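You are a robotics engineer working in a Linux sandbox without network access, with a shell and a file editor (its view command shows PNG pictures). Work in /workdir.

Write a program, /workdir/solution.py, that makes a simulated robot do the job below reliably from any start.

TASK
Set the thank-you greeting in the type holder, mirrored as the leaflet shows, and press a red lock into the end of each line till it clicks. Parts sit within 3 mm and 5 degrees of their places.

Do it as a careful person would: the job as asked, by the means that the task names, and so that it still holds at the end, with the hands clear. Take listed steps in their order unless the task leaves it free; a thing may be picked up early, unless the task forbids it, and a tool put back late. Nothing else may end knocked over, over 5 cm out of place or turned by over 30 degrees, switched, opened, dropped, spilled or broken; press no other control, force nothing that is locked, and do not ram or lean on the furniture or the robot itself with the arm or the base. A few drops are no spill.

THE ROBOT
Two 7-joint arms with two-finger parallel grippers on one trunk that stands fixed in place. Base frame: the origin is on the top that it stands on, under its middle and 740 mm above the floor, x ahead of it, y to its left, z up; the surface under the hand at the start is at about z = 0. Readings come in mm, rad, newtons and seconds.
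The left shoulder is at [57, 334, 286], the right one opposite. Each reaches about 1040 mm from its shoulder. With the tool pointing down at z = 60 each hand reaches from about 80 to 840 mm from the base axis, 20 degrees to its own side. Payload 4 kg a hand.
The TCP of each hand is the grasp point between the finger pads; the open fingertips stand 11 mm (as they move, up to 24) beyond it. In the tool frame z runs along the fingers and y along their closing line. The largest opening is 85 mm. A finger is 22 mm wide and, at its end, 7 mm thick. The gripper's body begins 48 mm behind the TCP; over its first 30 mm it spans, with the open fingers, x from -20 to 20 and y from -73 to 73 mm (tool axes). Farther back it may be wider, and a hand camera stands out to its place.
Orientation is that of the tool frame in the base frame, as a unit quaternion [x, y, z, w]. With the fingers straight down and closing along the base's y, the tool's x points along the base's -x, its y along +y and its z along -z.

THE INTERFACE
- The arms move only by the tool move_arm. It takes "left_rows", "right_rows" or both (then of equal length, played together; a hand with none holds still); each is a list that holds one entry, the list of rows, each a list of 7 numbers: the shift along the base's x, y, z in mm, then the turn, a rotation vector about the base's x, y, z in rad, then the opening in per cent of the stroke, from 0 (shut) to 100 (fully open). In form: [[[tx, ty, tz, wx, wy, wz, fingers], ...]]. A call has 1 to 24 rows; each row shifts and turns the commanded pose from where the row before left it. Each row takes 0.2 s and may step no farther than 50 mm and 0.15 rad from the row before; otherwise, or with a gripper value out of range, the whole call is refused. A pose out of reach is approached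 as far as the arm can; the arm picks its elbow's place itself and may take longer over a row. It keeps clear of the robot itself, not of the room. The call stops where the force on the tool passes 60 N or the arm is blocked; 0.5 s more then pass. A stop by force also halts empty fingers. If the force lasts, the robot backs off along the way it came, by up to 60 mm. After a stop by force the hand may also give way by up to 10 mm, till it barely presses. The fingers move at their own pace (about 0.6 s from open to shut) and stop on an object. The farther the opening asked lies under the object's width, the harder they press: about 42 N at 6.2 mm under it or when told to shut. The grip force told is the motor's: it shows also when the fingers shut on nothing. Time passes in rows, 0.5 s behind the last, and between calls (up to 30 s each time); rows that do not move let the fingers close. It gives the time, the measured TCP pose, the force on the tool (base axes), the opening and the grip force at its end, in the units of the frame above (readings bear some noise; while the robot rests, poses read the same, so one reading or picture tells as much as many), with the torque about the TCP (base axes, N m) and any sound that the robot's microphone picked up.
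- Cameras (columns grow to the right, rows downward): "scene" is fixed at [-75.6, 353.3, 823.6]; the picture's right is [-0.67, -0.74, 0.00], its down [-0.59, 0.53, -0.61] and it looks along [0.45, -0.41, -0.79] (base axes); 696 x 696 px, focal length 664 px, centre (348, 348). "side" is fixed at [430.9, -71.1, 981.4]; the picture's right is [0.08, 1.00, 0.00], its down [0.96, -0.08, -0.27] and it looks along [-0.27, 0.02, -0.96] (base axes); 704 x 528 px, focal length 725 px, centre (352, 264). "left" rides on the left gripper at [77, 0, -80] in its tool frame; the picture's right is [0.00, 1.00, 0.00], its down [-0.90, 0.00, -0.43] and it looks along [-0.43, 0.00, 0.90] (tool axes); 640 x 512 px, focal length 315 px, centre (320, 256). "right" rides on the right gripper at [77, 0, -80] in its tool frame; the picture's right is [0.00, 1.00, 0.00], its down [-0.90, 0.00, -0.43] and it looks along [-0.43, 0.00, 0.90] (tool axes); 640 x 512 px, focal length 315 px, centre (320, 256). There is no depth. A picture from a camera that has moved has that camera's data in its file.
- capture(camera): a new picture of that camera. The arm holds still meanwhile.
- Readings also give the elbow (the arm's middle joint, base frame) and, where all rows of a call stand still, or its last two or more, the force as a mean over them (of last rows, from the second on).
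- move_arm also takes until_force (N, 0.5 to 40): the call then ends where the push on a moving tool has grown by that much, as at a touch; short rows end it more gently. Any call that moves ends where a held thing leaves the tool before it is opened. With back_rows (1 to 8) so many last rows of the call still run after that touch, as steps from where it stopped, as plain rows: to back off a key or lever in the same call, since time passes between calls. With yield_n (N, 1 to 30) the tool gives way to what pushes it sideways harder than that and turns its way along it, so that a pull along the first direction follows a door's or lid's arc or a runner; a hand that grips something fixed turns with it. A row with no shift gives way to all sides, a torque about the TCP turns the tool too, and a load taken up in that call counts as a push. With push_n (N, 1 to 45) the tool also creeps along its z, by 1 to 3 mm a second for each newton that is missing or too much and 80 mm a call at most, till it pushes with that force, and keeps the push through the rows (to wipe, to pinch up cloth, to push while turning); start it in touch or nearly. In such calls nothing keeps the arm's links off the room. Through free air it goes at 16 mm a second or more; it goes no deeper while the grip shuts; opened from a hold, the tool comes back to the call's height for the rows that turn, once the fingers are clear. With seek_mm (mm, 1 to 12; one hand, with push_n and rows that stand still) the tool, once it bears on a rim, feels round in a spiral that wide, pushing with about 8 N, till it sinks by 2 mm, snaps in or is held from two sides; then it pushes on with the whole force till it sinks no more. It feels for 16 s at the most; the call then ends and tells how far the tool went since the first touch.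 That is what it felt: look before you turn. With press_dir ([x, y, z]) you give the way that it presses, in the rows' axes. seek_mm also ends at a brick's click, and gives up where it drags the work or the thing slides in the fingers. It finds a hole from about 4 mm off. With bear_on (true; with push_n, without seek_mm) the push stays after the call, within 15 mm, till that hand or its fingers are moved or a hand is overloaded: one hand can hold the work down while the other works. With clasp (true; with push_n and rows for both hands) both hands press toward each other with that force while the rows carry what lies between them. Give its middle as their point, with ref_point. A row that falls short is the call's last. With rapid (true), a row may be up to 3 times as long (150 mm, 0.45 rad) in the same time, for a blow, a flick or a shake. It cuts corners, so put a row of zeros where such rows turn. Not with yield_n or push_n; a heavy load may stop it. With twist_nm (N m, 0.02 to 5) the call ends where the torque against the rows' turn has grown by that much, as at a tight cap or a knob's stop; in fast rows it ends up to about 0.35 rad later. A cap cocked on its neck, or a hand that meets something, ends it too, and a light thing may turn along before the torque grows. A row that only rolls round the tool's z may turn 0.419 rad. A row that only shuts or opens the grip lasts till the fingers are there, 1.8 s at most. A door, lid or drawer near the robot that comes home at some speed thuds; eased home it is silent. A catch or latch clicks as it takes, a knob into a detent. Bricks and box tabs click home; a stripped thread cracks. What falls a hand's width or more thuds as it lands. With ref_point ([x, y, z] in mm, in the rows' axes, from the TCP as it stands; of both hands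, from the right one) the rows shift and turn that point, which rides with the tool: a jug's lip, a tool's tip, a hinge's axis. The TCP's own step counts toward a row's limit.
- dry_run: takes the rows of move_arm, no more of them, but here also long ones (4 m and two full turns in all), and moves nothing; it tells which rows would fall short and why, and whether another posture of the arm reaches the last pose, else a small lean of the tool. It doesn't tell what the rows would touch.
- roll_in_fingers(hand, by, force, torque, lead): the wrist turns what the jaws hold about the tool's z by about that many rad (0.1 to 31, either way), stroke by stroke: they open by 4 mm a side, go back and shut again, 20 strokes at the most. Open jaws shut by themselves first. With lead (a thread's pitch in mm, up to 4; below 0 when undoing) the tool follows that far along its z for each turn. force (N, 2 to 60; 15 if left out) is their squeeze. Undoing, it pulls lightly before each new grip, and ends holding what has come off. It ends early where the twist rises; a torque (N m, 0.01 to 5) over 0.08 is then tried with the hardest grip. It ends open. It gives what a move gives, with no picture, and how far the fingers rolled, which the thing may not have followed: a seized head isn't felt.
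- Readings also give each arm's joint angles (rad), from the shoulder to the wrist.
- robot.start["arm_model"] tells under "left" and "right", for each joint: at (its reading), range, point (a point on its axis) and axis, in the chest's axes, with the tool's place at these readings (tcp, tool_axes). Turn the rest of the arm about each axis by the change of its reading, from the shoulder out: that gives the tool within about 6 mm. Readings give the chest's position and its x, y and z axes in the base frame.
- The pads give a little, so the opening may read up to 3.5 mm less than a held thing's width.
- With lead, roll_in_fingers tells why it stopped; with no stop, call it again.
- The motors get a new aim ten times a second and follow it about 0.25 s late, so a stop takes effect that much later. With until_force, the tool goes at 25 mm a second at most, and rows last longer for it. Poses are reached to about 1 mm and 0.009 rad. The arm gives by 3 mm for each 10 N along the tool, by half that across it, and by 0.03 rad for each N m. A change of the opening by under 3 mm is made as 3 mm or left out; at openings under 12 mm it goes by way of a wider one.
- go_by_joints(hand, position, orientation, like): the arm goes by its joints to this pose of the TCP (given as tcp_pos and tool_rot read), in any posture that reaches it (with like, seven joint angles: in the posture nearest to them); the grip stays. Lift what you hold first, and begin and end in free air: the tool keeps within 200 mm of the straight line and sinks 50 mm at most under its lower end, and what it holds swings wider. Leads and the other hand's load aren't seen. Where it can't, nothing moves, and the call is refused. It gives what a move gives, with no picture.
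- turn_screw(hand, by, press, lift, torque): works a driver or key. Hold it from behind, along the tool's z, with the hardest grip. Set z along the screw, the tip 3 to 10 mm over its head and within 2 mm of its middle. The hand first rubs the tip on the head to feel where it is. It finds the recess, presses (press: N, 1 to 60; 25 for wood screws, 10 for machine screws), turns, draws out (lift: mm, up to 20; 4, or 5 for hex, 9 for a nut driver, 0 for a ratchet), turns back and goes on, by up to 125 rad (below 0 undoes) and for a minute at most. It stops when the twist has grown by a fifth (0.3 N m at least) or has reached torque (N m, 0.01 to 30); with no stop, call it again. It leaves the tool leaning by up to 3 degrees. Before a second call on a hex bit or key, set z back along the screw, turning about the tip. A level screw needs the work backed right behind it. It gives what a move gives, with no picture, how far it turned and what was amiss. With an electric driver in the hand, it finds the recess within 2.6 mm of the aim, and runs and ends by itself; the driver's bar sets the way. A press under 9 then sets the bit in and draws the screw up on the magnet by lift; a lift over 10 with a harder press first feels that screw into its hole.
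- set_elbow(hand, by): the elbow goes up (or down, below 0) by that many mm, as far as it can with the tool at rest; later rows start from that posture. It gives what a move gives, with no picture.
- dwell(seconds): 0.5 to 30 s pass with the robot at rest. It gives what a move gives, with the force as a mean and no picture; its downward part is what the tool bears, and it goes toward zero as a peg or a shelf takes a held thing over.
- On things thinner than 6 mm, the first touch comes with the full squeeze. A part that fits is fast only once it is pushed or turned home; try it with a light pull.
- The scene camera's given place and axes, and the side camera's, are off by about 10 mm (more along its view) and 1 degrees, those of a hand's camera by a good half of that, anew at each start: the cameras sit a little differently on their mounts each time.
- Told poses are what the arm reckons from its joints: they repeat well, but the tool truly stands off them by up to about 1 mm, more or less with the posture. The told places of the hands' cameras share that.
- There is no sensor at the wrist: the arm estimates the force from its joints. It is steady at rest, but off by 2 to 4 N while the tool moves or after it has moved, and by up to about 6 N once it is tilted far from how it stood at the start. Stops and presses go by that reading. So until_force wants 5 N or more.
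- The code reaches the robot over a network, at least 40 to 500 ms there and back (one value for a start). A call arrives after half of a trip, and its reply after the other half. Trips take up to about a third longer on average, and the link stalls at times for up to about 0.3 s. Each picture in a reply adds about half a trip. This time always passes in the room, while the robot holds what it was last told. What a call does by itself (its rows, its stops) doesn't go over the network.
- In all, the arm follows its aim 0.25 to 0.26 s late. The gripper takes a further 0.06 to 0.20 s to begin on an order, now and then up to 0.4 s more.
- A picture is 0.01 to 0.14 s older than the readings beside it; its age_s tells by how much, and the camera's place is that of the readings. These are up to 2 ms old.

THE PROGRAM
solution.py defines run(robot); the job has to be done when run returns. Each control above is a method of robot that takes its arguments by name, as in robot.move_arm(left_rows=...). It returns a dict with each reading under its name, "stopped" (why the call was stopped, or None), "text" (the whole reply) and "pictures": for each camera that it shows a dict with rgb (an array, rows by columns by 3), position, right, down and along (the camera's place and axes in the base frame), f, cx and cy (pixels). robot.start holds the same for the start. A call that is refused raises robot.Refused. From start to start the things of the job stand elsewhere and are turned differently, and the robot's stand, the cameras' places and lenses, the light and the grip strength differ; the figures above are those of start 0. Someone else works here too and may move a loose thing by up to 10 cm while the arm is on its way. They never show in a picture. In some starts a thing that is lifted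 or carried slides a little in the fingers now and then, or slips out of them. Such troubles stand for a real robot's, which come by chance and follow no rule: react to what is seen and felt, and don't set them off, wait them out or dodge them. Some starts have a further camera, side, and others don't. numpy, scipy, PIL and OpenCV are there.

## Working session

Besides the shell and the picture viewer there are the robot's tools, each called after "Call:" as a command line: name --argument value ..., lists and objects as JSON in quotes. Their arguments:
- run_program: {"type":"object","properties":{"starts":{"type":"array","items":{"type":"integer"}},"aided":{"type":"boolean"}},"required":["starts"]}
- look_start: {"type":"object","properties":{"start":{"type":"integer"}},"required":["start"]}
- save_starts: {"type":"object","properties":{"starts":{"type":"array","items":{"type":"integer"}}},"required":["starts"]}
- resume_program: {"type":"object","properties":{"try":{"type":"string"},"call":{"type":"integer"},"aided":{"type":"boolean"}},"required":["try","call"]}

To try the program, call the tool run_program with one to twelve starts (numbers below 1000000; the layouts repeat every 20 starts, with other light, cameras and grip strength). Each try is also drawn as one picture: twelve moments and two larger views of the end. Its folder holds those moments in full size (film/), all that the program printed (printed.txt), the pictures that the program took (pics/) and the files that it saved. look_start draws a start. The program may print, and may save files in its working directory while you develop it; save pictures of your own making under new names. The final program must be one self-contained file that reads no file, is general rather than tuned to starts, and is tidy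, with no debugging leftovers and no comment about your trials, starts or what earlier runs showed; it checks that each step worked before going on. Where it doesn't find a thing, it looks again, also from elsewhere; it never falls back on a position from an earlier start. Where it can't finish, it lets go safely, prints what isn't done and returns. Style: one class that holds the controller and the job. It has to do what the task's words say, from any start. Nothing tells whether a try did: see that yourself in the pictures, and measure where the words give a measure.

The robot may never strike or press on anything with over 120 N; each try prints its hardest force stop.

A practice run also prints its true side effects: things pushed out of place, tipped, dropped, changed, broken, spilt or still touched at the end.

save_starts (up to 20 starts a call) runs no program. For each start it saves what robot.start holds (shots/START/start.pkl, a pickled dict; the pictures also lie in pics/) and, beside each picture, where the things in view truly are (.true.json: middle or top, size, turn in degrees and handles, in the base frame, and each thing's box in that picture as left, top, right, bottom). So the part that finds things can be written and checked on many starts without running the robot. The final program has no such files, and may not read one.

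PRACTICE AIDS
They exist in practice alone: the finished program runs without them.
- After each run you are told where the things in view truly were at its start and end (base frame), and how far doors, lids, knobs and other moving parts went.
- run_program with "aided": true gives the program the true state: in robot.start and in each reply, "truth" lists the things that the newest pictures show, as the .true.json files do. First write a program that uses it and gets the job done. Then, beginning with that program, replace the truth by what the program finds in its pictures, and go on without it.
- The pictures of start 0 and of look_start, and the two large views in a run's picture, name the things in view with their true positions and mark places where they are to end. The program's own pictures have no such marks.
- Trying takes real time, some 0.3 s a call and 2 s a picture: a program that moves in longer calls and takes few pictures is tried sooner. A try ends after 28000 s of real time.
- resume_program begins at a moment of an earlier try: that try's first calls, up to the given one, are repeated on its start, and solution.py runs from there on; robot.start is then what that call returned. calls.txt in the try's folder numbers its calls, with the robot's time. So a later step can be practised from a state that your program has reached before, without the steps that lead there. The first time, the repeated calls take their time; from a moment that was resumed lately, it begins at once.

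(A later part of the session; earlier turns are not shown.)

```bash
cd /workdir; sed -n 1,420p dev/p1.py
```

```text
"""Sets the mirrored thank-you greeting in the type holder and locks its three lines.

Everything is found with the two hand cameras, by fitting the edges of small models of the
holder, the boards and the parts. The holder also serves to calibrate both cameras.
Lengths are in mm, angles in degrees, and a pose is a 4 x 4 matrix.
"""
import functools
import itertools
from types import SimpleNamespace as Record

import cv2
import numpy as np
from scipy.optimize import least_squares
from scipy.spatial.transform import Rotation

# The job. In the holder's frame the white arrows lie at +x and the first line at +y.
LINES = (("T", "H", "A", "N", "K"), ("heart", "Y", "O", "U", "heart"), ("border",))
WIDTH = {"T": 24, "H": 26, "A": 28, "N": 26, "K": 25, "Y": 27, "O": 28, "U": 26,
         "heart": 24, "border": 129, "lock": 14}
BLOCKS = tuple(kind for kind in WIDTH if kind != "lock")
SAME_BOTH_WAYS = ("H", "N", "O", "lock")
DEPTH, BODY, RELIEF, LOCK_HEIGHT = 26.0, 20.6, 2.3, 20.0
LINE_Y = (41.0, 0.0, -41.0)
HOLDER_X, HOLDER_Y, RAIL, FLOOR = 82.3, 63.0, 13.0, 6.0
CHANNEL_X, CHANNEL_Y = 72.4, 14.3
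ARROW_X, PATCH_X, LOCK_X = 78.4, -58.9, -64.7
BOARD_X, BOARD_Y, BOARD_RIM, BOARD_FLOOR, BOARD_TOP = 105.0, 85.0, 4.0, 6.0, 9.0
AREA = (40, 520, -540, 540)

X, Y, Z = np.eye(3)
SHARP, CREASE, OUTLINE, PAINT = range(4)
NO_TINT, LESS_WOOD, LESS_RED = (0, 0, 0), (-1, 0, 1), (-1, 1, 0)
LIGHTER, DARKER = (1, 1, 0), (-1, -1, -1)


# ---------------------------------------------------------------- poses

def frame(rotation=np.eye(3), origin=(0, 0, 0)):
    pose = np.eye(4)
    pose[:3, :3], pose[:3, 3] = rotation, origin
    return pose


def turn(axis, angle):
    return frame(Rotation.from_rotvec(np.multiply(axis, angle), degrees=True).as_matrix())


def shift(x=0.0, y=0.0, z=0.0):
    return frame(origin=(x, y, z))


def level(x, y, z, yaw):
    return shift(x, y, z) @ turn(Z, yaw)


def twist(six):
    return frame(Rotation.from_rotvec(six[3:], degrees=True).as_matrix(), six[:3])


def apply(pose, points):
    return np.asarray(points) @ pose[:3, :3].T + pose[:3, 3]


def inverse(pose):
    return frame(pose[:3, :3].T, -pose[:3, :3].T @ pose[:3, 3])


def unit(vectors):
    vectors = np.asarray(vectors, float)
    return vectors / np.maximum(np.linalg.norm(vectors, axis=-1, keepdims=True), 1e-9)


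def bearing(vector):
    return np.degrees(np.arctan2(vector[1], vector[0]))


def wrap(angle):
    return (angle + 180) % 360 - 180


def rotation_between(start, end):
    return Rotation.from_matrix(end[:3, :3] @ start[:3, :3].T).as_rotvec(degrees=True)


def distance(first, second):
    return np.linalg.norm(first[:3, 3] - second[:3, 3])


def tilt(pose):
    return np.degrees(np.arccos(np.clip(pose[2, 2], -1, 1)))


# ---------------------------------------------------------------- models

def oval(x, y, half_x, half_y, start=0, end=360, steps=24):
    angles = np.radians(np.linspace(start, end, steps + 1))[:steps if end - start == 360 else None]
    return list(zip(x + half_x * np.cos(angles), y + half_y * np.sin(angles)))


def mirrored(half):
    return list(half) + [(-x, y) for x, y in reversed(half) if x]


def glyph(kind):
    """The raised face of a block as seen from above: its outlines and its holes."""
    if kind == "heart":
        t = np.linspace(0, 2 * np.pi, 40, endpoint=False)
        height = 13 * np.cos(t) - 5 * np.cos(2 * t) - 2 * np.cos(3 * t) - np.cos(4 * t)
        return [list(zip(9.5 * np.sin(t) ** 3, 0.59 * height + 1.6))], []
    if kind == "border":
        x = np.linspace(-61.5, 61.5, 81)
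        wave = np.c_[x, 4.5 * np.cos(2 * np.pi * x / 24.4)]
        side = unit(np.gradient(wave, axis=0))[:, ::-1] * (-1.05, 1.05)
        dots = [oval(12.2 * k, 4.5 if k % 2 else -4.5, 2.6, 2.6, steps=8) for k in range(-4, 5)]
        return [np.vstack([wave + side, (wave - side)[::-1]])] + dots, []
    outline = {
        "T": mirrored([(9, 10), (9, 6.3), (1.9, 6.3), (1.9, -10)]),
        "H": mirrored([(6.9, 1.9), (6.9, 10), (10.6, 10), (10.6, -10), (6.9, -10), (6.9, -1.9)]),
        "A": mirrored([(2, 10), (11.5, -10), (7.5, -10), (5.6, -6)]),
        "N": [(-10.1, 10), (-6.4, 10), (-6.4, -4.3), (6.6, 10), (10.1, 10),
              (10.1, -10), (6.4, -10), (6.4, 4.3), (-6.6, -10), (-10.1, -10)],
        "K": [(-10.1, 10), (-4.4, 10), (6.4, 1), (6.4, 10), (10.1, 10), (10.1, -10), (6.4, -10),
              (6.4, -3.8), (2.4, -0.9), (-5.5, -10), (-10.2, -10), (-0.4, 1.6)],
        "Y": mirrored([(0, 2.2), (6.6, 10), (11.1, 10), (1.9, -1.2), (1.9, -10)]),
        "O": oval(0, 0, 11.3, 10),
        "U": [(10.3, 10)] + oval(0, -1.5, 10.3, 8.5, 0, -180, 12) + [(-10.3, 10), (-6.6, 10)]
             + oval(0, -1.5, 6.6, 4.8, -180, 0, 10) + [(6.6, 10)],
    }[kind]
    holes = {"A": [[(0, 5.7), (3.8, -2.3), (-3.8, -2.3)]], "O": [oval(0, 0, 7.6, 6.3)]}
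    return [outline], holes.get(kind, [])


def sides(polygon):
    """Start, end and outward normal of each side."""
    starts = np.array(polygon, float)
    ends = np.roll(starts, -1, axis=0)
    sense = np.sign(np.sum(starts[:, 0] * ends[:, 1] - starts[:, 1] * ends[:, 0]))
    return list(zip(starts, ends, sense * unit(ends - starts)[:, ::-1] * (1, -1)))


def edge(start, end, first, second, mode, tint, step, out=None):
    """Samples of an edge between two faces; the colour changes by `tint` toward `out`."""
    start, end = np.array(start, float), np.array(end, float)
    count = max(1, round(np.linalg.norm(end - start) / step))
    out = np.add(first, second) if out is None else out
    return [np.r_[start + (end - start) * (i + 0.5) / count, unit(end - start),
                  first, second, out, tint, mode] for i in range(count)]


def prism_edges(profile, half_y, tint, step):
    """Edges of a convex x-z profile drawn out along y."""
    faces = [(np.insert(a, 1, 0), np.insert(b, 1, 0), np.insert(n, 1, 0))
             for a, b, n in sides(profile)]
    rows = []
    for i, (start, end, normal) in enumerate(faces):
        before = faces[i - 1][2]
        mode = OUTLINE if normal @ before > 0.8 else SHARP
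        rows += edge(start - half_y * Y, start + half_y * Y, normal, before, mode, tint, step)
        for way in (Y, -Y):
            rows += edge(start + half_y * way, end + half_y * way, normal, way, SHARP, tint, step)
    return rows


def ring_edges(polygon, z, mode, tint, step, hole=False):
    rows = []
    for start, end, normal in sides(polygon):
        wall = np.r_[-normal if hole else normal, 0]
        rows += edge(np.r_[start, z], np.r_[end, z], Z if mode == PAINT else wall, Z,
                     mode, tint, step, wall)
    return rows


def rectangle(half_x, half_y, x=0.0, y=0.0):
    return [(x + half_x, y + half_y), (x - half_x, y + half_y),
            (x - half_x, y - half_y), (x + half_x, y - half_y)]


def box(x0, x1, y0, y1, z0, z1):
    """A solid, as its middle and its half sizes."""
    low, high = np.array([x0, y0, z0], float), np.array([x1, y1, z1], float)
    return (low + high) / 2, abs(high - low) / 2


def make_shape(rows, solids, **more):
    rows = np.array(rows)
    points, along, first, second, out, tint = (rows[:, i:i + 3] for i in range(0, 18, 3))
    return Record(points=points, along=along, first=first, second=second, out=out, tint=tint,
                  mode=rows[:, 18], solids=solids, **more)


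def part_shape(kind):
    """A block or a lock, with its origin in the middle of its body."""
    half = np.array([WIDTH[kind], DEPTH, LOCK_HEIGHT if kind == "lock" else BODY]) / 2
    x, y, z = half
    if kind == "lock":
        profile = mirrored([(x, z), (x, 6 - z), (x - 2, -z)])
        rows, ink = prism_edges(np.multiply(profile, 0.99), y - 0.12, LESS_RED, 1.5), None
        solids = [box(-x, x, -y, y, -z, z)]
    else:
        profile = rectangle(x, z)
        rows = prism_edges(profile, y, LESS_WOOD, 3.0 if kind == "border" else 2.0)
        ink = np.zeros((int(DEPTH) * 4, WIDTH[kind] * 4), np.uint8)
        for hole, polygons in enumerate(glyph(kind)):
            for polygon in polygons:
                rows += ring_edges(polygon, z, CREASE, LIGHTER, 2.0, hole)
                rows += ring_edges(polygon, z + RELIEF, OUTLINE, LIGHTER, 2.0, hole)
                pixels = np.round(((np.array(polygon) + (x, y)) * 4 - 0.5) * 16).astype(np.int32)
                cv2.fillPoly(ink, [pixels], 0 if hole else 255, shift=4)
        ink = cv2.GaussianBlur(ink.astype(np.float32) / 255, (0, 0), 2.5)
        solids = [box(-x, x, -y, y, -z, z), box(2.5 - x, x - 2.5, 3 - y, y - 3, z, z + RELIEF)]
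    corners = np.array([(a, side, b) for a, b in profile for side in (-y, y)])
    return make_shape(rows, solids, half=half, corners=corners, ink=ink)


def holder_shape():
    rows = ring_edges(rectangle(HOLDER_X, HOLDER_Y), RAIL, SHARP, NO_TINT, 4.0)
    for y in LINE_Y:
        rows += ring_edges(rectangle(CHANNEL_X, CHANNEL_Y, 0, y), RAIL, SHARP, NO_TINT, 4.0, True)
        rows += ring_edges([(74.2, y), (80.5, y + 5.3), (80.5, y - 5.3)], RAIL, PAINT, DARKER, 2.0)
        rows += edge((PATCH_X, y - 10, FLOOR), (PATCH_X, y + 10, FLOOR),
                     Z, Z, PAINT, LESS_RED, 4.0, X)
    walls = [-HOLDER_Y] + [y + s * CHANNEL_Y for y in LINE_Y[::-1] for s in (-1, 1)] + [HOLDER_Y]
    solids = [box(-HOLDER_X, HOLDER_X, a, b, 0, RAIL) for a, b in zip(walls[::2], walls[1::2])]
    solids += [box(s * CHANNEL_X, s * HOLDER_X, -HOLDER_Y, HOLDER_Y, 0, RAIL) for s in (-1, 1)]
    solids += [box(-HOLDER_X, HOLDER_X, -HOLDER_Y, HOLDER_Y, 0, FLOOR)]
    patches = [box(-CHANNEL_X, PATCH_X, y - CHANNEL_Y, y + CHANNEL_Y, FLOOR, FLOOR) for y in LINE_Y]
    return make_shape(rows, solids, patches=patches)


def board_shape():
    x, y = BOARD_X - BOARD_RIM, BOARD_Y - BOARD_RIM
    rows = ring_edges(rectangle(BOARD_X, BOARD_Y), BOARD_TOP, OUTLINE, LESS_WOOD, 6.0)
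    rows += ring_edges(rectangle(x, y), BOARD_TOP, OUTLINE, LESS_WOOD, 6.0, True)
    rows += ring_edges(rectangle(x, y), BOARD_FLOOR, CREASE, LESS_WOOD, 6.0, True)
    rims = [box(s * x, s * BOARD_X, -BOARD_Y, BOARD_Y, 0, BOARD_TOP) for s in (-1, 1)]
    rims += [box(-BOARD_X, BOARD_X, s * y, s * BOARD_Y, 0, BOARD_TOP) for s in (-1, 1)]
    return make_shape(rows, rims + [box(-x, x, -y, y, 0, BOARD_FLOOR)], rims=rims)


SHAPES = {kind: part_shape(kind) for kind in WIDTH}
SHAPES.update(holder=holder_shape(), board=board_shape())


def fingertip(opening):
    """How far the fingertips stand beyond the TCP."""
    return np.sqrt(57.15 ** 2 - (opening / 2 - 6.0) ** 2) - 33.1


def gripper_boxes(opening, margin=0.0):
    """Pads, finger backs, links and palm in the tool frame."""
    inner, tip = opening / 2, fingertip(opening)
    boxes = [box(-21, 21, -45, 45, -78, -48), box(-38, 38, -38, 38, -150, -78)]
    for s in (-1, 1):
        boxes += [box(-11, 11, s * inner, s * (inner + 6.8), tip - 38, tip),
                  box(-7.5, 7.5, s * (inner + 6.8), s * (inner + 12.8), tip - 38, tip - 4),
                  box(-19.5, 19.5, s * (inner - 3), s * (inner + 36), -78, tip - 38)]
    return [(middle, half + margin) for middle, half in boxes]


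def placed(pose, boxes):
    return [(pose @ shift(*middle), half) for middle, half in boxes]


def solids_of(things):
    return [solid for thing in things for solid in placed(thing.pose, SHAPES[thing.kind].solids)]


def box_corners(pose, half):
    return apply(pose, np.array(list(itertools.product((-1, 1), repeat=3))) * half)


def in_solid_frames(points, solids):
    poses = np.array([pose for pose, _ in solids])
    local = (points[None] - poses[:, None, :3, 3]) @ poses[:, :3, :3]
    return local, np.array([half for _, half in solids])[:, None]


def hidden(points, eye, solids):
    """Which points have a solid between them and the eye."""
    if not solids or not len(points):
        return np.zeros(len(points), bool)
    local, half = in_solid_frames(np.vstack([points, eye]), solids)
    ray = local[:, -1:] - local[:, :-1]
    ray[abs(ray) < 1e-9] = 1e-9
    low, high = (0.1 - half - local[:, :-1]) / ray, (half - 0.1 - local[:, :-1]) / ray
    enter, leave = np.minimum(low, high).max(2), np.maximum(low, high).min(2)
    return ((leave > np.maximum(enter, 0)) & (enter < 1)).any(0)


def clearance(points, solids):
    """The least distance from the points to the solids; below zero inside one."""
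    local, half = in_solid_frames(points, solids)
    beyond = abs(local) - half
    return (np.linalg.norm(np.maximum(beyond, 0), axis=2) + np.minimum(beyond.max(2), 0)).min()


# ---------------------------------------------------------------- pictures

def make_view(picture, mount, tool, opening):
    """A picture with its camera's pose and with colour maps that are free of its cast."""
    axes = np.stack([picture["right"], picture["down"], picture["along"]], axis=1)
    told = frame(Rotation.from_matrix(axes).as_matrix(), picture["position"])
    image = cv2.GaussianBlur(np.asarray(picture["rgb"], np.float32), (0, 0), 0.7)
    red, green, blue = np.moveaxis(np.log(image + 10), 2, 0)
    grey = (green >= np.percentile(green, 55)) & (red - blue <= np.percentile(red - blue, 80))
    rosy, yellow = (hue - np.median(hue[grey] if grey.any() else hue)
                    for hue in (red - green, green - blue))
    ruddy = ((rosy > 0.16) & (abs(yellow) < 0.45 * rosy)).astype(np.uint8)
    return Record(told=told, camera=told @ mount, focal=picture["f"], tool=tool, image=image,
                  centre=np.array([picture["cx"], picture["cy"]]) - 0.5,
                  size=np.array(image.shape[1::-1]), light=blue, warmth=rosy + yellow,
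                  red=cv2.erode(ruddy, cv2.getStructuringElement(cv2.MORPH_CROSS, (3, 3))) > 0,
                  wood=(rosy + yellow > 0.27) & (yellow > 0.45 * rosy) & (yellow - rosy < 0.55),
                  gripper=placed(tool, gripper_boxes(opening, 0.8)))


def project(view, points, camera=None):
    local = apply(inverse(view.camera if camera is None else camera), points)
    return view.focal * local[..., :2] / np.maximum(local[..., 2:], 1.0) + view.centre


def slide_to_height(view, point, z):
    """The point at height z that looks the same from the camera."""
    eye = view.camera[:3, 3]
    return eye + (point - eye) * (z - eye[2]) / (point[2] - eye[2])


def pick_up_colours(image, pixels):
    pixels = np.clip(pixels, -50, 5000).astype(np.float32)
    return cv2.remap(image.astype(np.float32, copy=False), pixels[..., 0], pixels[..., 1],
                     cv2.INTER_LINEAR)


def in_picture(view, pixels, margin):
    return ((pixels > margin) & (pixels < view.size - 1 - margin)).all(-1)


def silhouette(view, points):
    mask = np.zeros(view.red.shape, np.uint8)
    hull = cv2.convexHull(np.clip(project(view, points), -3000, 3000).astype(np.float32))
    cv2.fillConvexPoly(mask, np.round(hull * 8).astype(np.int32), 1, shift=3)
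    return mask.astype(bool)


def covered(view, solids, grow=0):
    mask = np.zeros(view.red.shape, bool)
    for pose, half in solids:
        mask |= silhouette(view, box_corners(pose, half + grow))
    return mask


def plan_of(view, z):
    """A millimetre grid on the plane z: its points, their pixels and which are in sight."""
    x, y = np.meshgrid(np.arange(*AREA[:2]), np.arange(*AREA[2:]))
    points = np.stack([x, y, np.full(x.shape, z)], axis=-1).astype(float)
    pixels = project(view, points)
    steep = unit(view.camera[:3, 3] - points)[..., 2] > 0.6
    free = pick_up_colours(covered(view, view.gripper), pixels) < 0.5
    return Record(points=points, pixels=pixels, seen=in_picture(view, pixels, 2) & steep & free)


def peaks(scores, least, apart, count):
    """Row and column of the highest local maxima."""
    top = cv2.dilate(scores, np.ones((2 * apart + 1, 2 * apart + 1), np.uint8))
    found = np.argwhere((scores >= top) & (scores > least))
    return found[np.argsort(-scores[tuple(found.T)])[:count]]


# ---------------------------------------------------------------- fitting a model's edges

def visible_edges(view, shape, pose, solids):
    """The edge samples that the view should show, with their normals in the picture."""
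    eye = view.camera[:3, 3]
    sight = apply(inverse(pose), eye) - shape.points
    first, second = (sight * shape.first).sum(1) > 0, (sight * shape.second).sum(1) > 0
    shown = np.select([shape.mode == CREASE, shape.mode == OUTLINE],
                      [first & second, (first != second) & (second | (shape.second[:, 2] < 1))],
                      first | second)
    points = apply(pose, shape.points)
    pixels = project(view, points)
    index = np.flatnonzero(shown & in_picture(view, pixels, 6))
    own = placed(pose, shape.solids) if len(shape.solids) > 2 else []
    index = index[~hidden(points[index], eye, solids + view.gripper + own)]
    pixels = pixels[index]

    def way(vectors):
        return project(view, apply(pose, (shape.points + 0.1 * vectors)[index])) - pixels

    along = unit(way(shape.along))
    normal = along[:, ::-1] * (-1, 1)
    normal *= np.where((normal * way(shape.out)).sum(1) < 0, -1, 1)[:, None]
    tinted = (shape.mode != SHARP) | (first != second)
    tint = (shape.tint * tinted[:, None])[index]
    across = abs(normal @ pixels.T - (normal * pixels).sum(1)[:, None])
    beside = abs(along @ pixels.T - (along * pixels).sum(1)[:, None])
    crowded = ((across > 0.3) & (across < 2.5) & (beside < 5) & (abs(along @ along.T) > 0.95))
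    keep = tint.any(1) | ~crowded.any(1)
    return index[keep], pixels[keep], normal[keep], tint[keep]


def match_edges(view, shape, pose, solids, reach):
    """Looks along each edge sample's normal, `reach` pixels each way, for the edge itself."""
    index, pixels, normal, tint = visible_edges(view, shape, pose, solids)
    offset = strength = np.zeros(len(index))
    if len(index):
        steps = np.arange(-reach - 1, reach + 1.01, 0.5)
        line = pixels[:, None] + steps[None, :, None] * normal[:, None]
        side = (normal[:, ::-1] * (-1, 1))[:, None]
        colours = sum(pick_up_colours(view.image, line + k * side) for k in (-2, -1, 0, 1, 2)) / 5
        change = colours[:, 2:] - colours[:, :-2]
        slope = np.linalg.norm(change, axis=2)
        crest = (slope[:, 1:-1] >= slope[:, 2:]) & (slope[:, 1:-1] >= slope[:, :-2])
        crest &= (change[:, 1:-1] * tint[:, None]).sum(2) >= 0
        merit = crest * np.sqrt(slope[:, 1:-1]) * np.exp(-(steps[2:-2] / reach) ** 2)
        best, rows = merit.argmax(1), np.arange(len(index))
        before, top, after = (slope[rows, best + k] for k in range(3))
        fine = (before - after) / np.minimum(before - 2 * top + after, -1e-6) / 4
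        offset, strength = steps[best + 2] + np.clip(fine, -0.5, 0.5), top * (merit.max(1) > 0)
    return Record(view=view, index=index, points=shape.points[index], normal=normal,
                  pixels=pixels + offset[:, None] * normal, offset=offset,
```

```bash
cd /workdir; sed -n 420,720p dev/p1.py
```

```text
                  pixels=pixels + offset[:, None] * normal, offset=offset,
                  weight=np.clip((strength - 1.5) / 6, 0, 1))


def edge_errors(match, pose, camera=None):
    pixels = project(match.view, apply(pose, match.points), camera)
    return ((pixels - match.pixels) * match.normal).sum(1)


def fit(views, kind, pose, solids, slack, reaches=(5, 3, 2, 1.5), axes=np.eye(3)):
    """Moves a model onto the edges in the views.

    `slack` tells how far it may well be from `pose`, along and about `axes`. The result tells
    the share of its edges that were found: `overall`, and as `support` in the worst direction.
    """
    shape, start, moved = SHAPES[kind], pose, np.zeros(6)
    pivot = frame(axes, pose[:3, 3])
    stiffness = np.diag(1.0 / np.square(slack))
    for reach in reaches:
        matches = [match_edges(view, shape, pose, solids, reach) for view in views]
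        weight = np.concatenate([match.weight for match in matches])
        for _ in range(3):
            slopes = []
            for match in matches:
                camera, points = match.view.camera, apply(pose, match.points)
                local = apply(inverse(camera), points)
                depth = -(match.normal * local[:, :2]).sum(1) / local[:, 2]
                pull = np.c_[match.normal, depth] * match.view.focal / local[:, 2:]
                pull = pull @ camera[:3, :3].T
                swing = np.radians(np.cross(points - pose[:3, 3], pull))
                slopes.append(np.c_[pull @ axes, swing @ axes])
            slopes = np.vstack(slopes)
            errors = np.concatenate([edge_errors(match, pose) for match in matches])
            trust = weight / (1 + (errors / (0.3 * reach)) ** 2)
            moved -= np.linalg.solve(slopes.T * trust @ slopes + stiffness,
                                     slopes.T @ (trust * errors) + stiffness @ moved)
            pose = pivot @ twist(moved) @ inverse(pivot) @ start
    matches = [match_edges(view, shape, pose, solids, 2) for view in views]
    for match in matches:  # Each view may be off by a little as a whole.
        pulls = match.normal.T * match.weight / (1 + match.offset ** 2)
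        match.offset -= match.normal @ np.linalg.solve(pulls @ match.normal + 4 * np.eye(2),
                                                       pulls @ match.offset)
    within = np.hypot(0.75, 0.35 * views[0].focal / distance(views[0].camera, pose))
    found = np.concatenate([np.minimum(3 * m.weight, 1) * np.exp(-(m.offset / within) ** 2)
                            for m in matches])
    overall = found.sum() / (len(found) + 5)
    along = abs(np.vstack([shape.along[m.index] for m in matches]))
    shares = [(found[group].sum() + 6 * overall) / (group.sum() + 7)
              for group in (along > 0.7).T[np.argsort(abs(pose[2, :3]))[:2]]]
    return Record(kind=kind, pose=pose, matches=matches, overall=overall, support=min(shares))


# ---------------------------------------------------------------- finding things in a view

def holder_guesses(view):
    """Poses from pairs of white arrows that have red patches or locks a line's length off."""
    plan = plan_of(view, RAIL)
    light = pick_up_colours(view.light, plan.pixels)
    spots = cv2.GaussianBlur(light, (0, 0), 1.6)
    spots = (spots - cv2.morphologyEx(spots, cv2.MORPH_OPEN, np.ones((11, 11)))) * plan.seen
    arrows = plan.points[tuple(peaks(spots, 0.12, 5, 150).T)]
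    red = cv2.blur(view.red.astype(np.float32), (5, 5))
    eye, guesses = view.camera[:3, 3], []
    for first, second in itertools.permutations(arrows, 2):
        span = np.linalg.norm(first - second)
        for i, j in ((0, 1), (1, 2), (0, 2)):
            scale = span / (LINE_Y[i] - LINE_Y[j])
            if not 0.87 < scale < 1.15:
                continue
            pose = (level(*(eye + (first - eye) / scale), bearing(first - second) - 90)
                    @ shift(-ARROW_X, -LINE_Y[i], -RAIL))
            marks = [[(LOCK_X + x, y, z) for x in (-3, 3) for z in (FLOOR, FLOOR + LOCK_HEIGHT)]
                     for y in LINE_Y]
            reds = pick_up_colours(red, project(view, apply(pose, marks))).max(1).sum()
            if reds > 1.3:
                third = slide_to_height(view, apply(pose, (ARROW_X, LINE_Y[3 - i - j], RAIL)), RAIL)
                whole = np.linalg.norm(arrows - third, axis=1).min() < 3
                guesses.append((reds + whole + 0.1 * (j - i) - 3 * abs(scale - 1), pose))
    return [pose for _, pose in sorted(guesses, key=lambda guess: -guess[0])[:8]]


def find_boards(view, solids):
    """Boards show as thin wooden frames."""
    plan = plan_of(view, BOARD_TOP - 1)
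    warmth = np.clip(pick_up_colours(view.warmth, plan.pixels), -0.1, 0.4)
    rims = cv2.morphologyEx(warmth, cv2.MORPH_TOPHAT, np.ones((13, 13))) * plan.seen
    rims = cv2.GaussianBlur(np.minimum(rims / 0.25, 1).astype(np.float32), (0, 0), 1.5)[::2, ::2]
    yaws, scores = np.arange(0, 180, 2), []
    for yaw in yaws:
        corners = apply(turn(Z, yaw), [(*c, 0) for c in rectangle(BOARD_X - 2, BOARD_Y - 2)])
        outline = np.zeros((141, 141), np.float32)
        cv2.polylines(outline, [np.round(corners[:, :2] / 2 + 70).astype(np.int32)], True, 1.0)
        scores.append(cv2.filter2D(rims, -1, outline / outline.sum(),
                                   borderType=cv2.BORDER_CONSTANT))
    scores, boards = np.array(scores), []
    for row, column in peaks(scores.max(0), 0.35, 60, 2):
        x, y, _ = plan.points[2 * row, 2 * column]
        guess = level(x, y, 0, yaws[scores[:, row, column].argmax()])
        board = fit([view], "board", guess, solids, (4, 4, 0.01, 0.01, 0.01, 2))
        if board.support > 0.4:
            boards.append(board)
    return boards


def ink_channel(image, kind):
    """A mix of colours in which the glyph is dark and the wood light."""
    return image @ np.float32((-0.3, 1.0, 0.0) if kind == "heart" else (1.0, 0.0, -0.5))


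def correlation(first, second):
    return float(unit(first - first.mean()) @ unit(second - second.mean()))


def filled(view, mask, kind, pose, solids):
    """The share of a part's visible outline that lies on the mask."""
    points = apply(pose, 0.8 * SHAPES[kind].points)
    pixels = project(view, points)
    seen = in_picture(view, pixels, 1) & ~hidden(points, view.camera[:3, 3], solids + view.gripper)
    return pick_up_colours(mask, pixels[seen][None]).mean() if seen.mean() > 0.2 else 0.0


def likeness(view, kind, pose, solids):
    """How well a block's face, or else a part's colour, agrees with the view, up to 1."""
    if kind == "lock":
        return filled(view, view.red, kind, pose, solids)
    shape, eye = SHAPES[kind], view.camera[:3, 3]
    rows, columns = np.mgrid[4:shape.ink.shape[0] - 3:4, 4:shape.ink.shape[1] - 3:4].reshape(2, -1)
    points = np.c_[columns / 4, rows / 4, np.full(len(rows), BODY + RELIEF / 2)] - shape.half
    points = apply(pose, points)
    pixels = project(view, points)
    seen = in_picture(view, pixels, 1) & ~hidden(points, eye, solids + view.gripper)
    if seen.mean() < 0.35 or unit(eye - pose[:3, 3]) @ pose[:3, 2] < 0.25:
        return 0.7 * filled(view, view.wood, kind, pose, solids) * (tilt(pose) > 60)
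    ink, pixels = shape.ink[rows, columns][seen], pixels[seen][None]
    colours, wood, red = (pick_up_colours(one, pixels)[0] for one in (view.image, view.wood, view.red))
    bare = ink < 0.1
    if not bare.any() or wood[bare].mean() < 0.4:
        return 0.0
    red *= colours[:, 0] > 0.55 * np.median(colours[bare, 0])
    if (red @ ink > 0.4 * ink.sum()) != (kind == "heart"):
        return 0.0
    return correlation(ink_channel(colours, kind), -ink)


def glyph_templates():
    """Each face at every tenth degree on a 37 mm square, with the part of it that counts."""
    x, y = np.meshgrid(np.arange(-18, 19), np.arange(-18, 19))
    templates = {}
    for kind in BLOCKS:
        half = SHAPES[kind].half
        yaws = np.arange(0, 180 if kind in SAME_BOTH_WAYS else 360, 10)
        local = np.array([apply(turn(Z, -yaw), np.c_[x.ravel(), y.ravel(), 0 * x.ravel()])
                          for yaw in yaws])[..., :2]
        outside = (abs(local) - half[:2]).max(2)
        face = 1 - pick_up_colours(SHAPES[kind].ink, (local + half[:2]) * 4 - 0.5)
        face -= 0.6 * np.clip(outside + 0.5, 0, 1)
        mask = ((outside < 1.5) & (abs(local[..., 0]) < 15.5)).astype(np.float32)
        face = unit((face - (face * mask).sum(1, keepdims=True) / mask.sum(1, keepdims=True)) * mask)
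        templates[kind] = Record(yaws=yaws, face=face.astype(np.float32), mask=mask)
    return templates


TEMPLATES = glyph_templates()


def glyph_guesses(view, z):
    """Kinds and poses of the blocks that may show their faces at about the height z."""
    plan = plan_of(view, z)
    image = pick_up_colours(view.image, plan.pixels)
    wood = (pick_up_colours(view.wood | view.red, plan.pixels) > 0.5) & plan.seen
    disc = cv2.getStructuringElement(cv2.MORPH_ELLIPSE, (11, 11))
    whole = cv2.morphologyEx(wood.astype(np.uint8), cv2.MORPH_CLOSE, disc)
    rows, columns = np.nonzero(cv2.distanceTransform(whole, cv2.DIST_L2, 3) > 6)
    guesses = []
    for kind, template in TEMPLATES.items():
        windows = np.lib.stride_tricks.sliding_window_view(
            np.pad(ink_channel(image, kind), 18), (37, 37))
        scores, yaws = np.zeros((2,) + wood.shape, np.float32)
        for i in range(0, len(rows), 4000):
            at = rows[i:i + 4000], columns[i:i + 4000]
            patches = windows[at].reshape(len(at[0]), -1)
            spread = (patches ** 2 @ template.mask.T
                      - (patches @ template.mask.T) ** 2 / template.mask.sum(1))
            match = patches @ template.face.T / np.sqrt(np.maximum(spread, 1e3))
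            scores[at], yaws[at] = match.max(1), template.yaws[match.argmax(1)]
        for row, column in peaks(scores, 0.5, 8, 6):
            middle = plan.points[row, column] - (BODY + RELIEF) / 2 * Z
            pose = level(*middle, yaws[row, column])
            if kind == "border":
                options = [pose @ turn(Z, a) @ shift(12.2 * k) @ turn(Z, 180 * k)
                           for k in range(-4, 5) for a in (-6, -3, 0, 3, 6)]
                guesses.append((kind, max(options, key=lambda p: likeness(view, kind, p, []))))
            else:
                guesses += [(kind, pose @ turn(Z, a)) for a in ((0, 90) if kind == "O" else (0,))]
    return guesses


# ---------------------------------------------------------------- parts that lie any way up

RESTS = [np.eye(4), turn(X, 180), turn(Y, 90), turn(Y, -90), turn(X, 90), turn(X, -90)]
LEANS = [np.eye(4)] + [turn(axis, angle) for axis in (X, Y) for angle in (-30, -15, 15, 30, 45)]
QUARTER_TURNS = [rest @ turn(Z, angle) for rest in RESTS for angle in (0, 90, 180, 270)]


def underside(kind, pose):
    """How far a part at this pose reaches below its origin."""
    shape = SHAPES[kind]
    relief = RELIEF if kind != "lock" and pose[2, 2] < -0.9 else 0
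    return relief - (shape.corners @ pose[2, :3]).min()


def upward(pose):
    """The part's own axis that points most nearly up."""
    axis = abs(pose[2, :3]).argmax()
    return np.eye(3)[axis] * np.sign(pose[2, axis])


def flattened(pose):
    """The pose with the least turn that lays the part flat."""
    up = pose[:3, :3] @ upward(pose)
    righted = turn(unit(np.cross(up, Z)), np.degrees(np.arccos(min(up[2], 1)))) @ pose
    return frame(righted[:3, :3], pose[:3, 3])


def leaning(pose):
    return np.linalg.norm(rotation_between(pose, flattened(pose)))


def blots(view, mask, kind):
    """The middles of the mask's patches that show whole and are about as large as such a part."""
    plan, disc = plan_of(view, 18), cv2.getStructuringElement(cv2.MORPH_ELLIPSE, (7, 7))
    patches = (pick_up_colours(mask, plan.pixels) > 0.75).astype(np.uint8)
    patches = cv2.morphologyEx(cv2.morphologyEx(patches, cv2.MORPH_CLOSE, disc),
                               cv2.MORPH_OPEN, disc)
    _, labels, sizes, middles = cv2.connectedComponentsWithStats(patches)
    cut = set(labels[~in_picture(view, plan.pixels, 4)])
    return [plan.points[round(row), round(column)] for label, (column, row) in enumerate(middles)
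            if 0.25 < sizes[label, cv2.CC_STAT_AREA] / (WIDTH[kind] * DEPTH) < 4
            and label not in cut and plan.seen[round(row), round(column)]]


def outline_sights(view, mask, kind, point, attitudes, play):
    """For each attitude, how well its silhouette suits the mask within `play` of the point,
    and in which direction from the camera it does so best."""
    shape, middle = SHAPES[kind], project(view, point)
    size = view.focal / np.linalg.norm(point - view.camera[:3, 3])
    extent = 1.4 * size * np.linalg.norm(shape.half)
    zoom = min(1.0, 45 / extent)
    radius, play = int(zoom * extent) + 4, int(zoom * size * play) + 2
    steps = np.arange(-radius - play, radius + play + 1) / zoom
    patch = pick_up_colours(mask, middle + np.stack(np.meshgrid(steps, steps), axis=-1))
    scores, pixels = [], []
    for attitude in attitudes:
        corners = project(view, point + apply(attitude, shape.corners))
        hull = cv2.convexHull(np.float32((corners - middle) * zoom + radius))
        inside = np.zeros((2 * radius + 1,) * 2, np.float32)
        cv2.fillConvexPoly(inside, np.round(hull * 8).astype(np.int32), 1.0, shift=3)
        ring = cv2.dilate(inside, np.ones((7, 7), np.uint8)) - inside
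        _, score, _, at = cv2.minMaxLoc(cv2.matchTemplate(
            patch, inside / inside.sum() - ring / ring.sum(), cv2.TM_CCORR))
        scores.append(score)
        pixels.append(middle + np.subtract(at, play) / zoom)
    sights = np.c_[(np.array(pixels) - view.centre) / view.focal, np.ones(len(pixels))]
    return np.array(scores), unit(sights @ view.camera[:3, :3].T)


def flat_guesses(view, mask, kind, point, floor):
    """Poses, flat on the floor near the point, whose silhouettes suit the mask."""
    guesses = []
    for rest in RESTS:
        attitudes = [turn(Z, yaw) @ rest for yaw in range(0, 180, 10)]
        z = floor + underside(kind, rest)
        scores, sights = outline_sights(view, mask, kind, slide_to_height(view, point, z),
                                        attitudes, 12)
        best = scores.argmax()
        origin = slide_to_height(view, view.camera[:3, 3] + sights[best], z)
        guesses += [(scores[best], level(*origin, yaw) @ attitudes[best]) for yaw in (0, 180)]
    least = max(0.5, max(score for score, _ in guesses) - 0.12)
    return [pose for score, pose in guesses if score > least]


def free_guesses(views, masks, kind, point):
    """Poses near the point, flat or leaning, whose silhouettes suit all the views' masks."""
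    attitudes = [turn(Z, yaw) @ lean @ rest for rest in RESTS[::2] for lean in LEANS
                 for yaw in range(0, 180, 4 if kind == "border" else 10)]
    play = max(24, 0.4 * WIDTH[kind])
    scores, sights = map(np.array, zip(*(outline_sights(view, mask, kind, point, attitudes, play)
                                         for view, mask in zip(views, masks))))
    eyes, guesses = np.array([view.camera[:3, 3] for view in views]), []
    for best in np.argsort(-scores.sum(0))[:3]:
        across = np.eye(3) - sights[:, best, :, None] * sights[:, best, None, :]
        pull = np.einsum("nij,nj->i", across, eyes - point)
        origin = point + np.linalg.solve(across.sum(0) + 0.01 * np.eye(3), pull)
        guesses += [shift(*origin) @ attitudes[best] @ turned for turned in QUARTER_TURNS]
    return guesses
```

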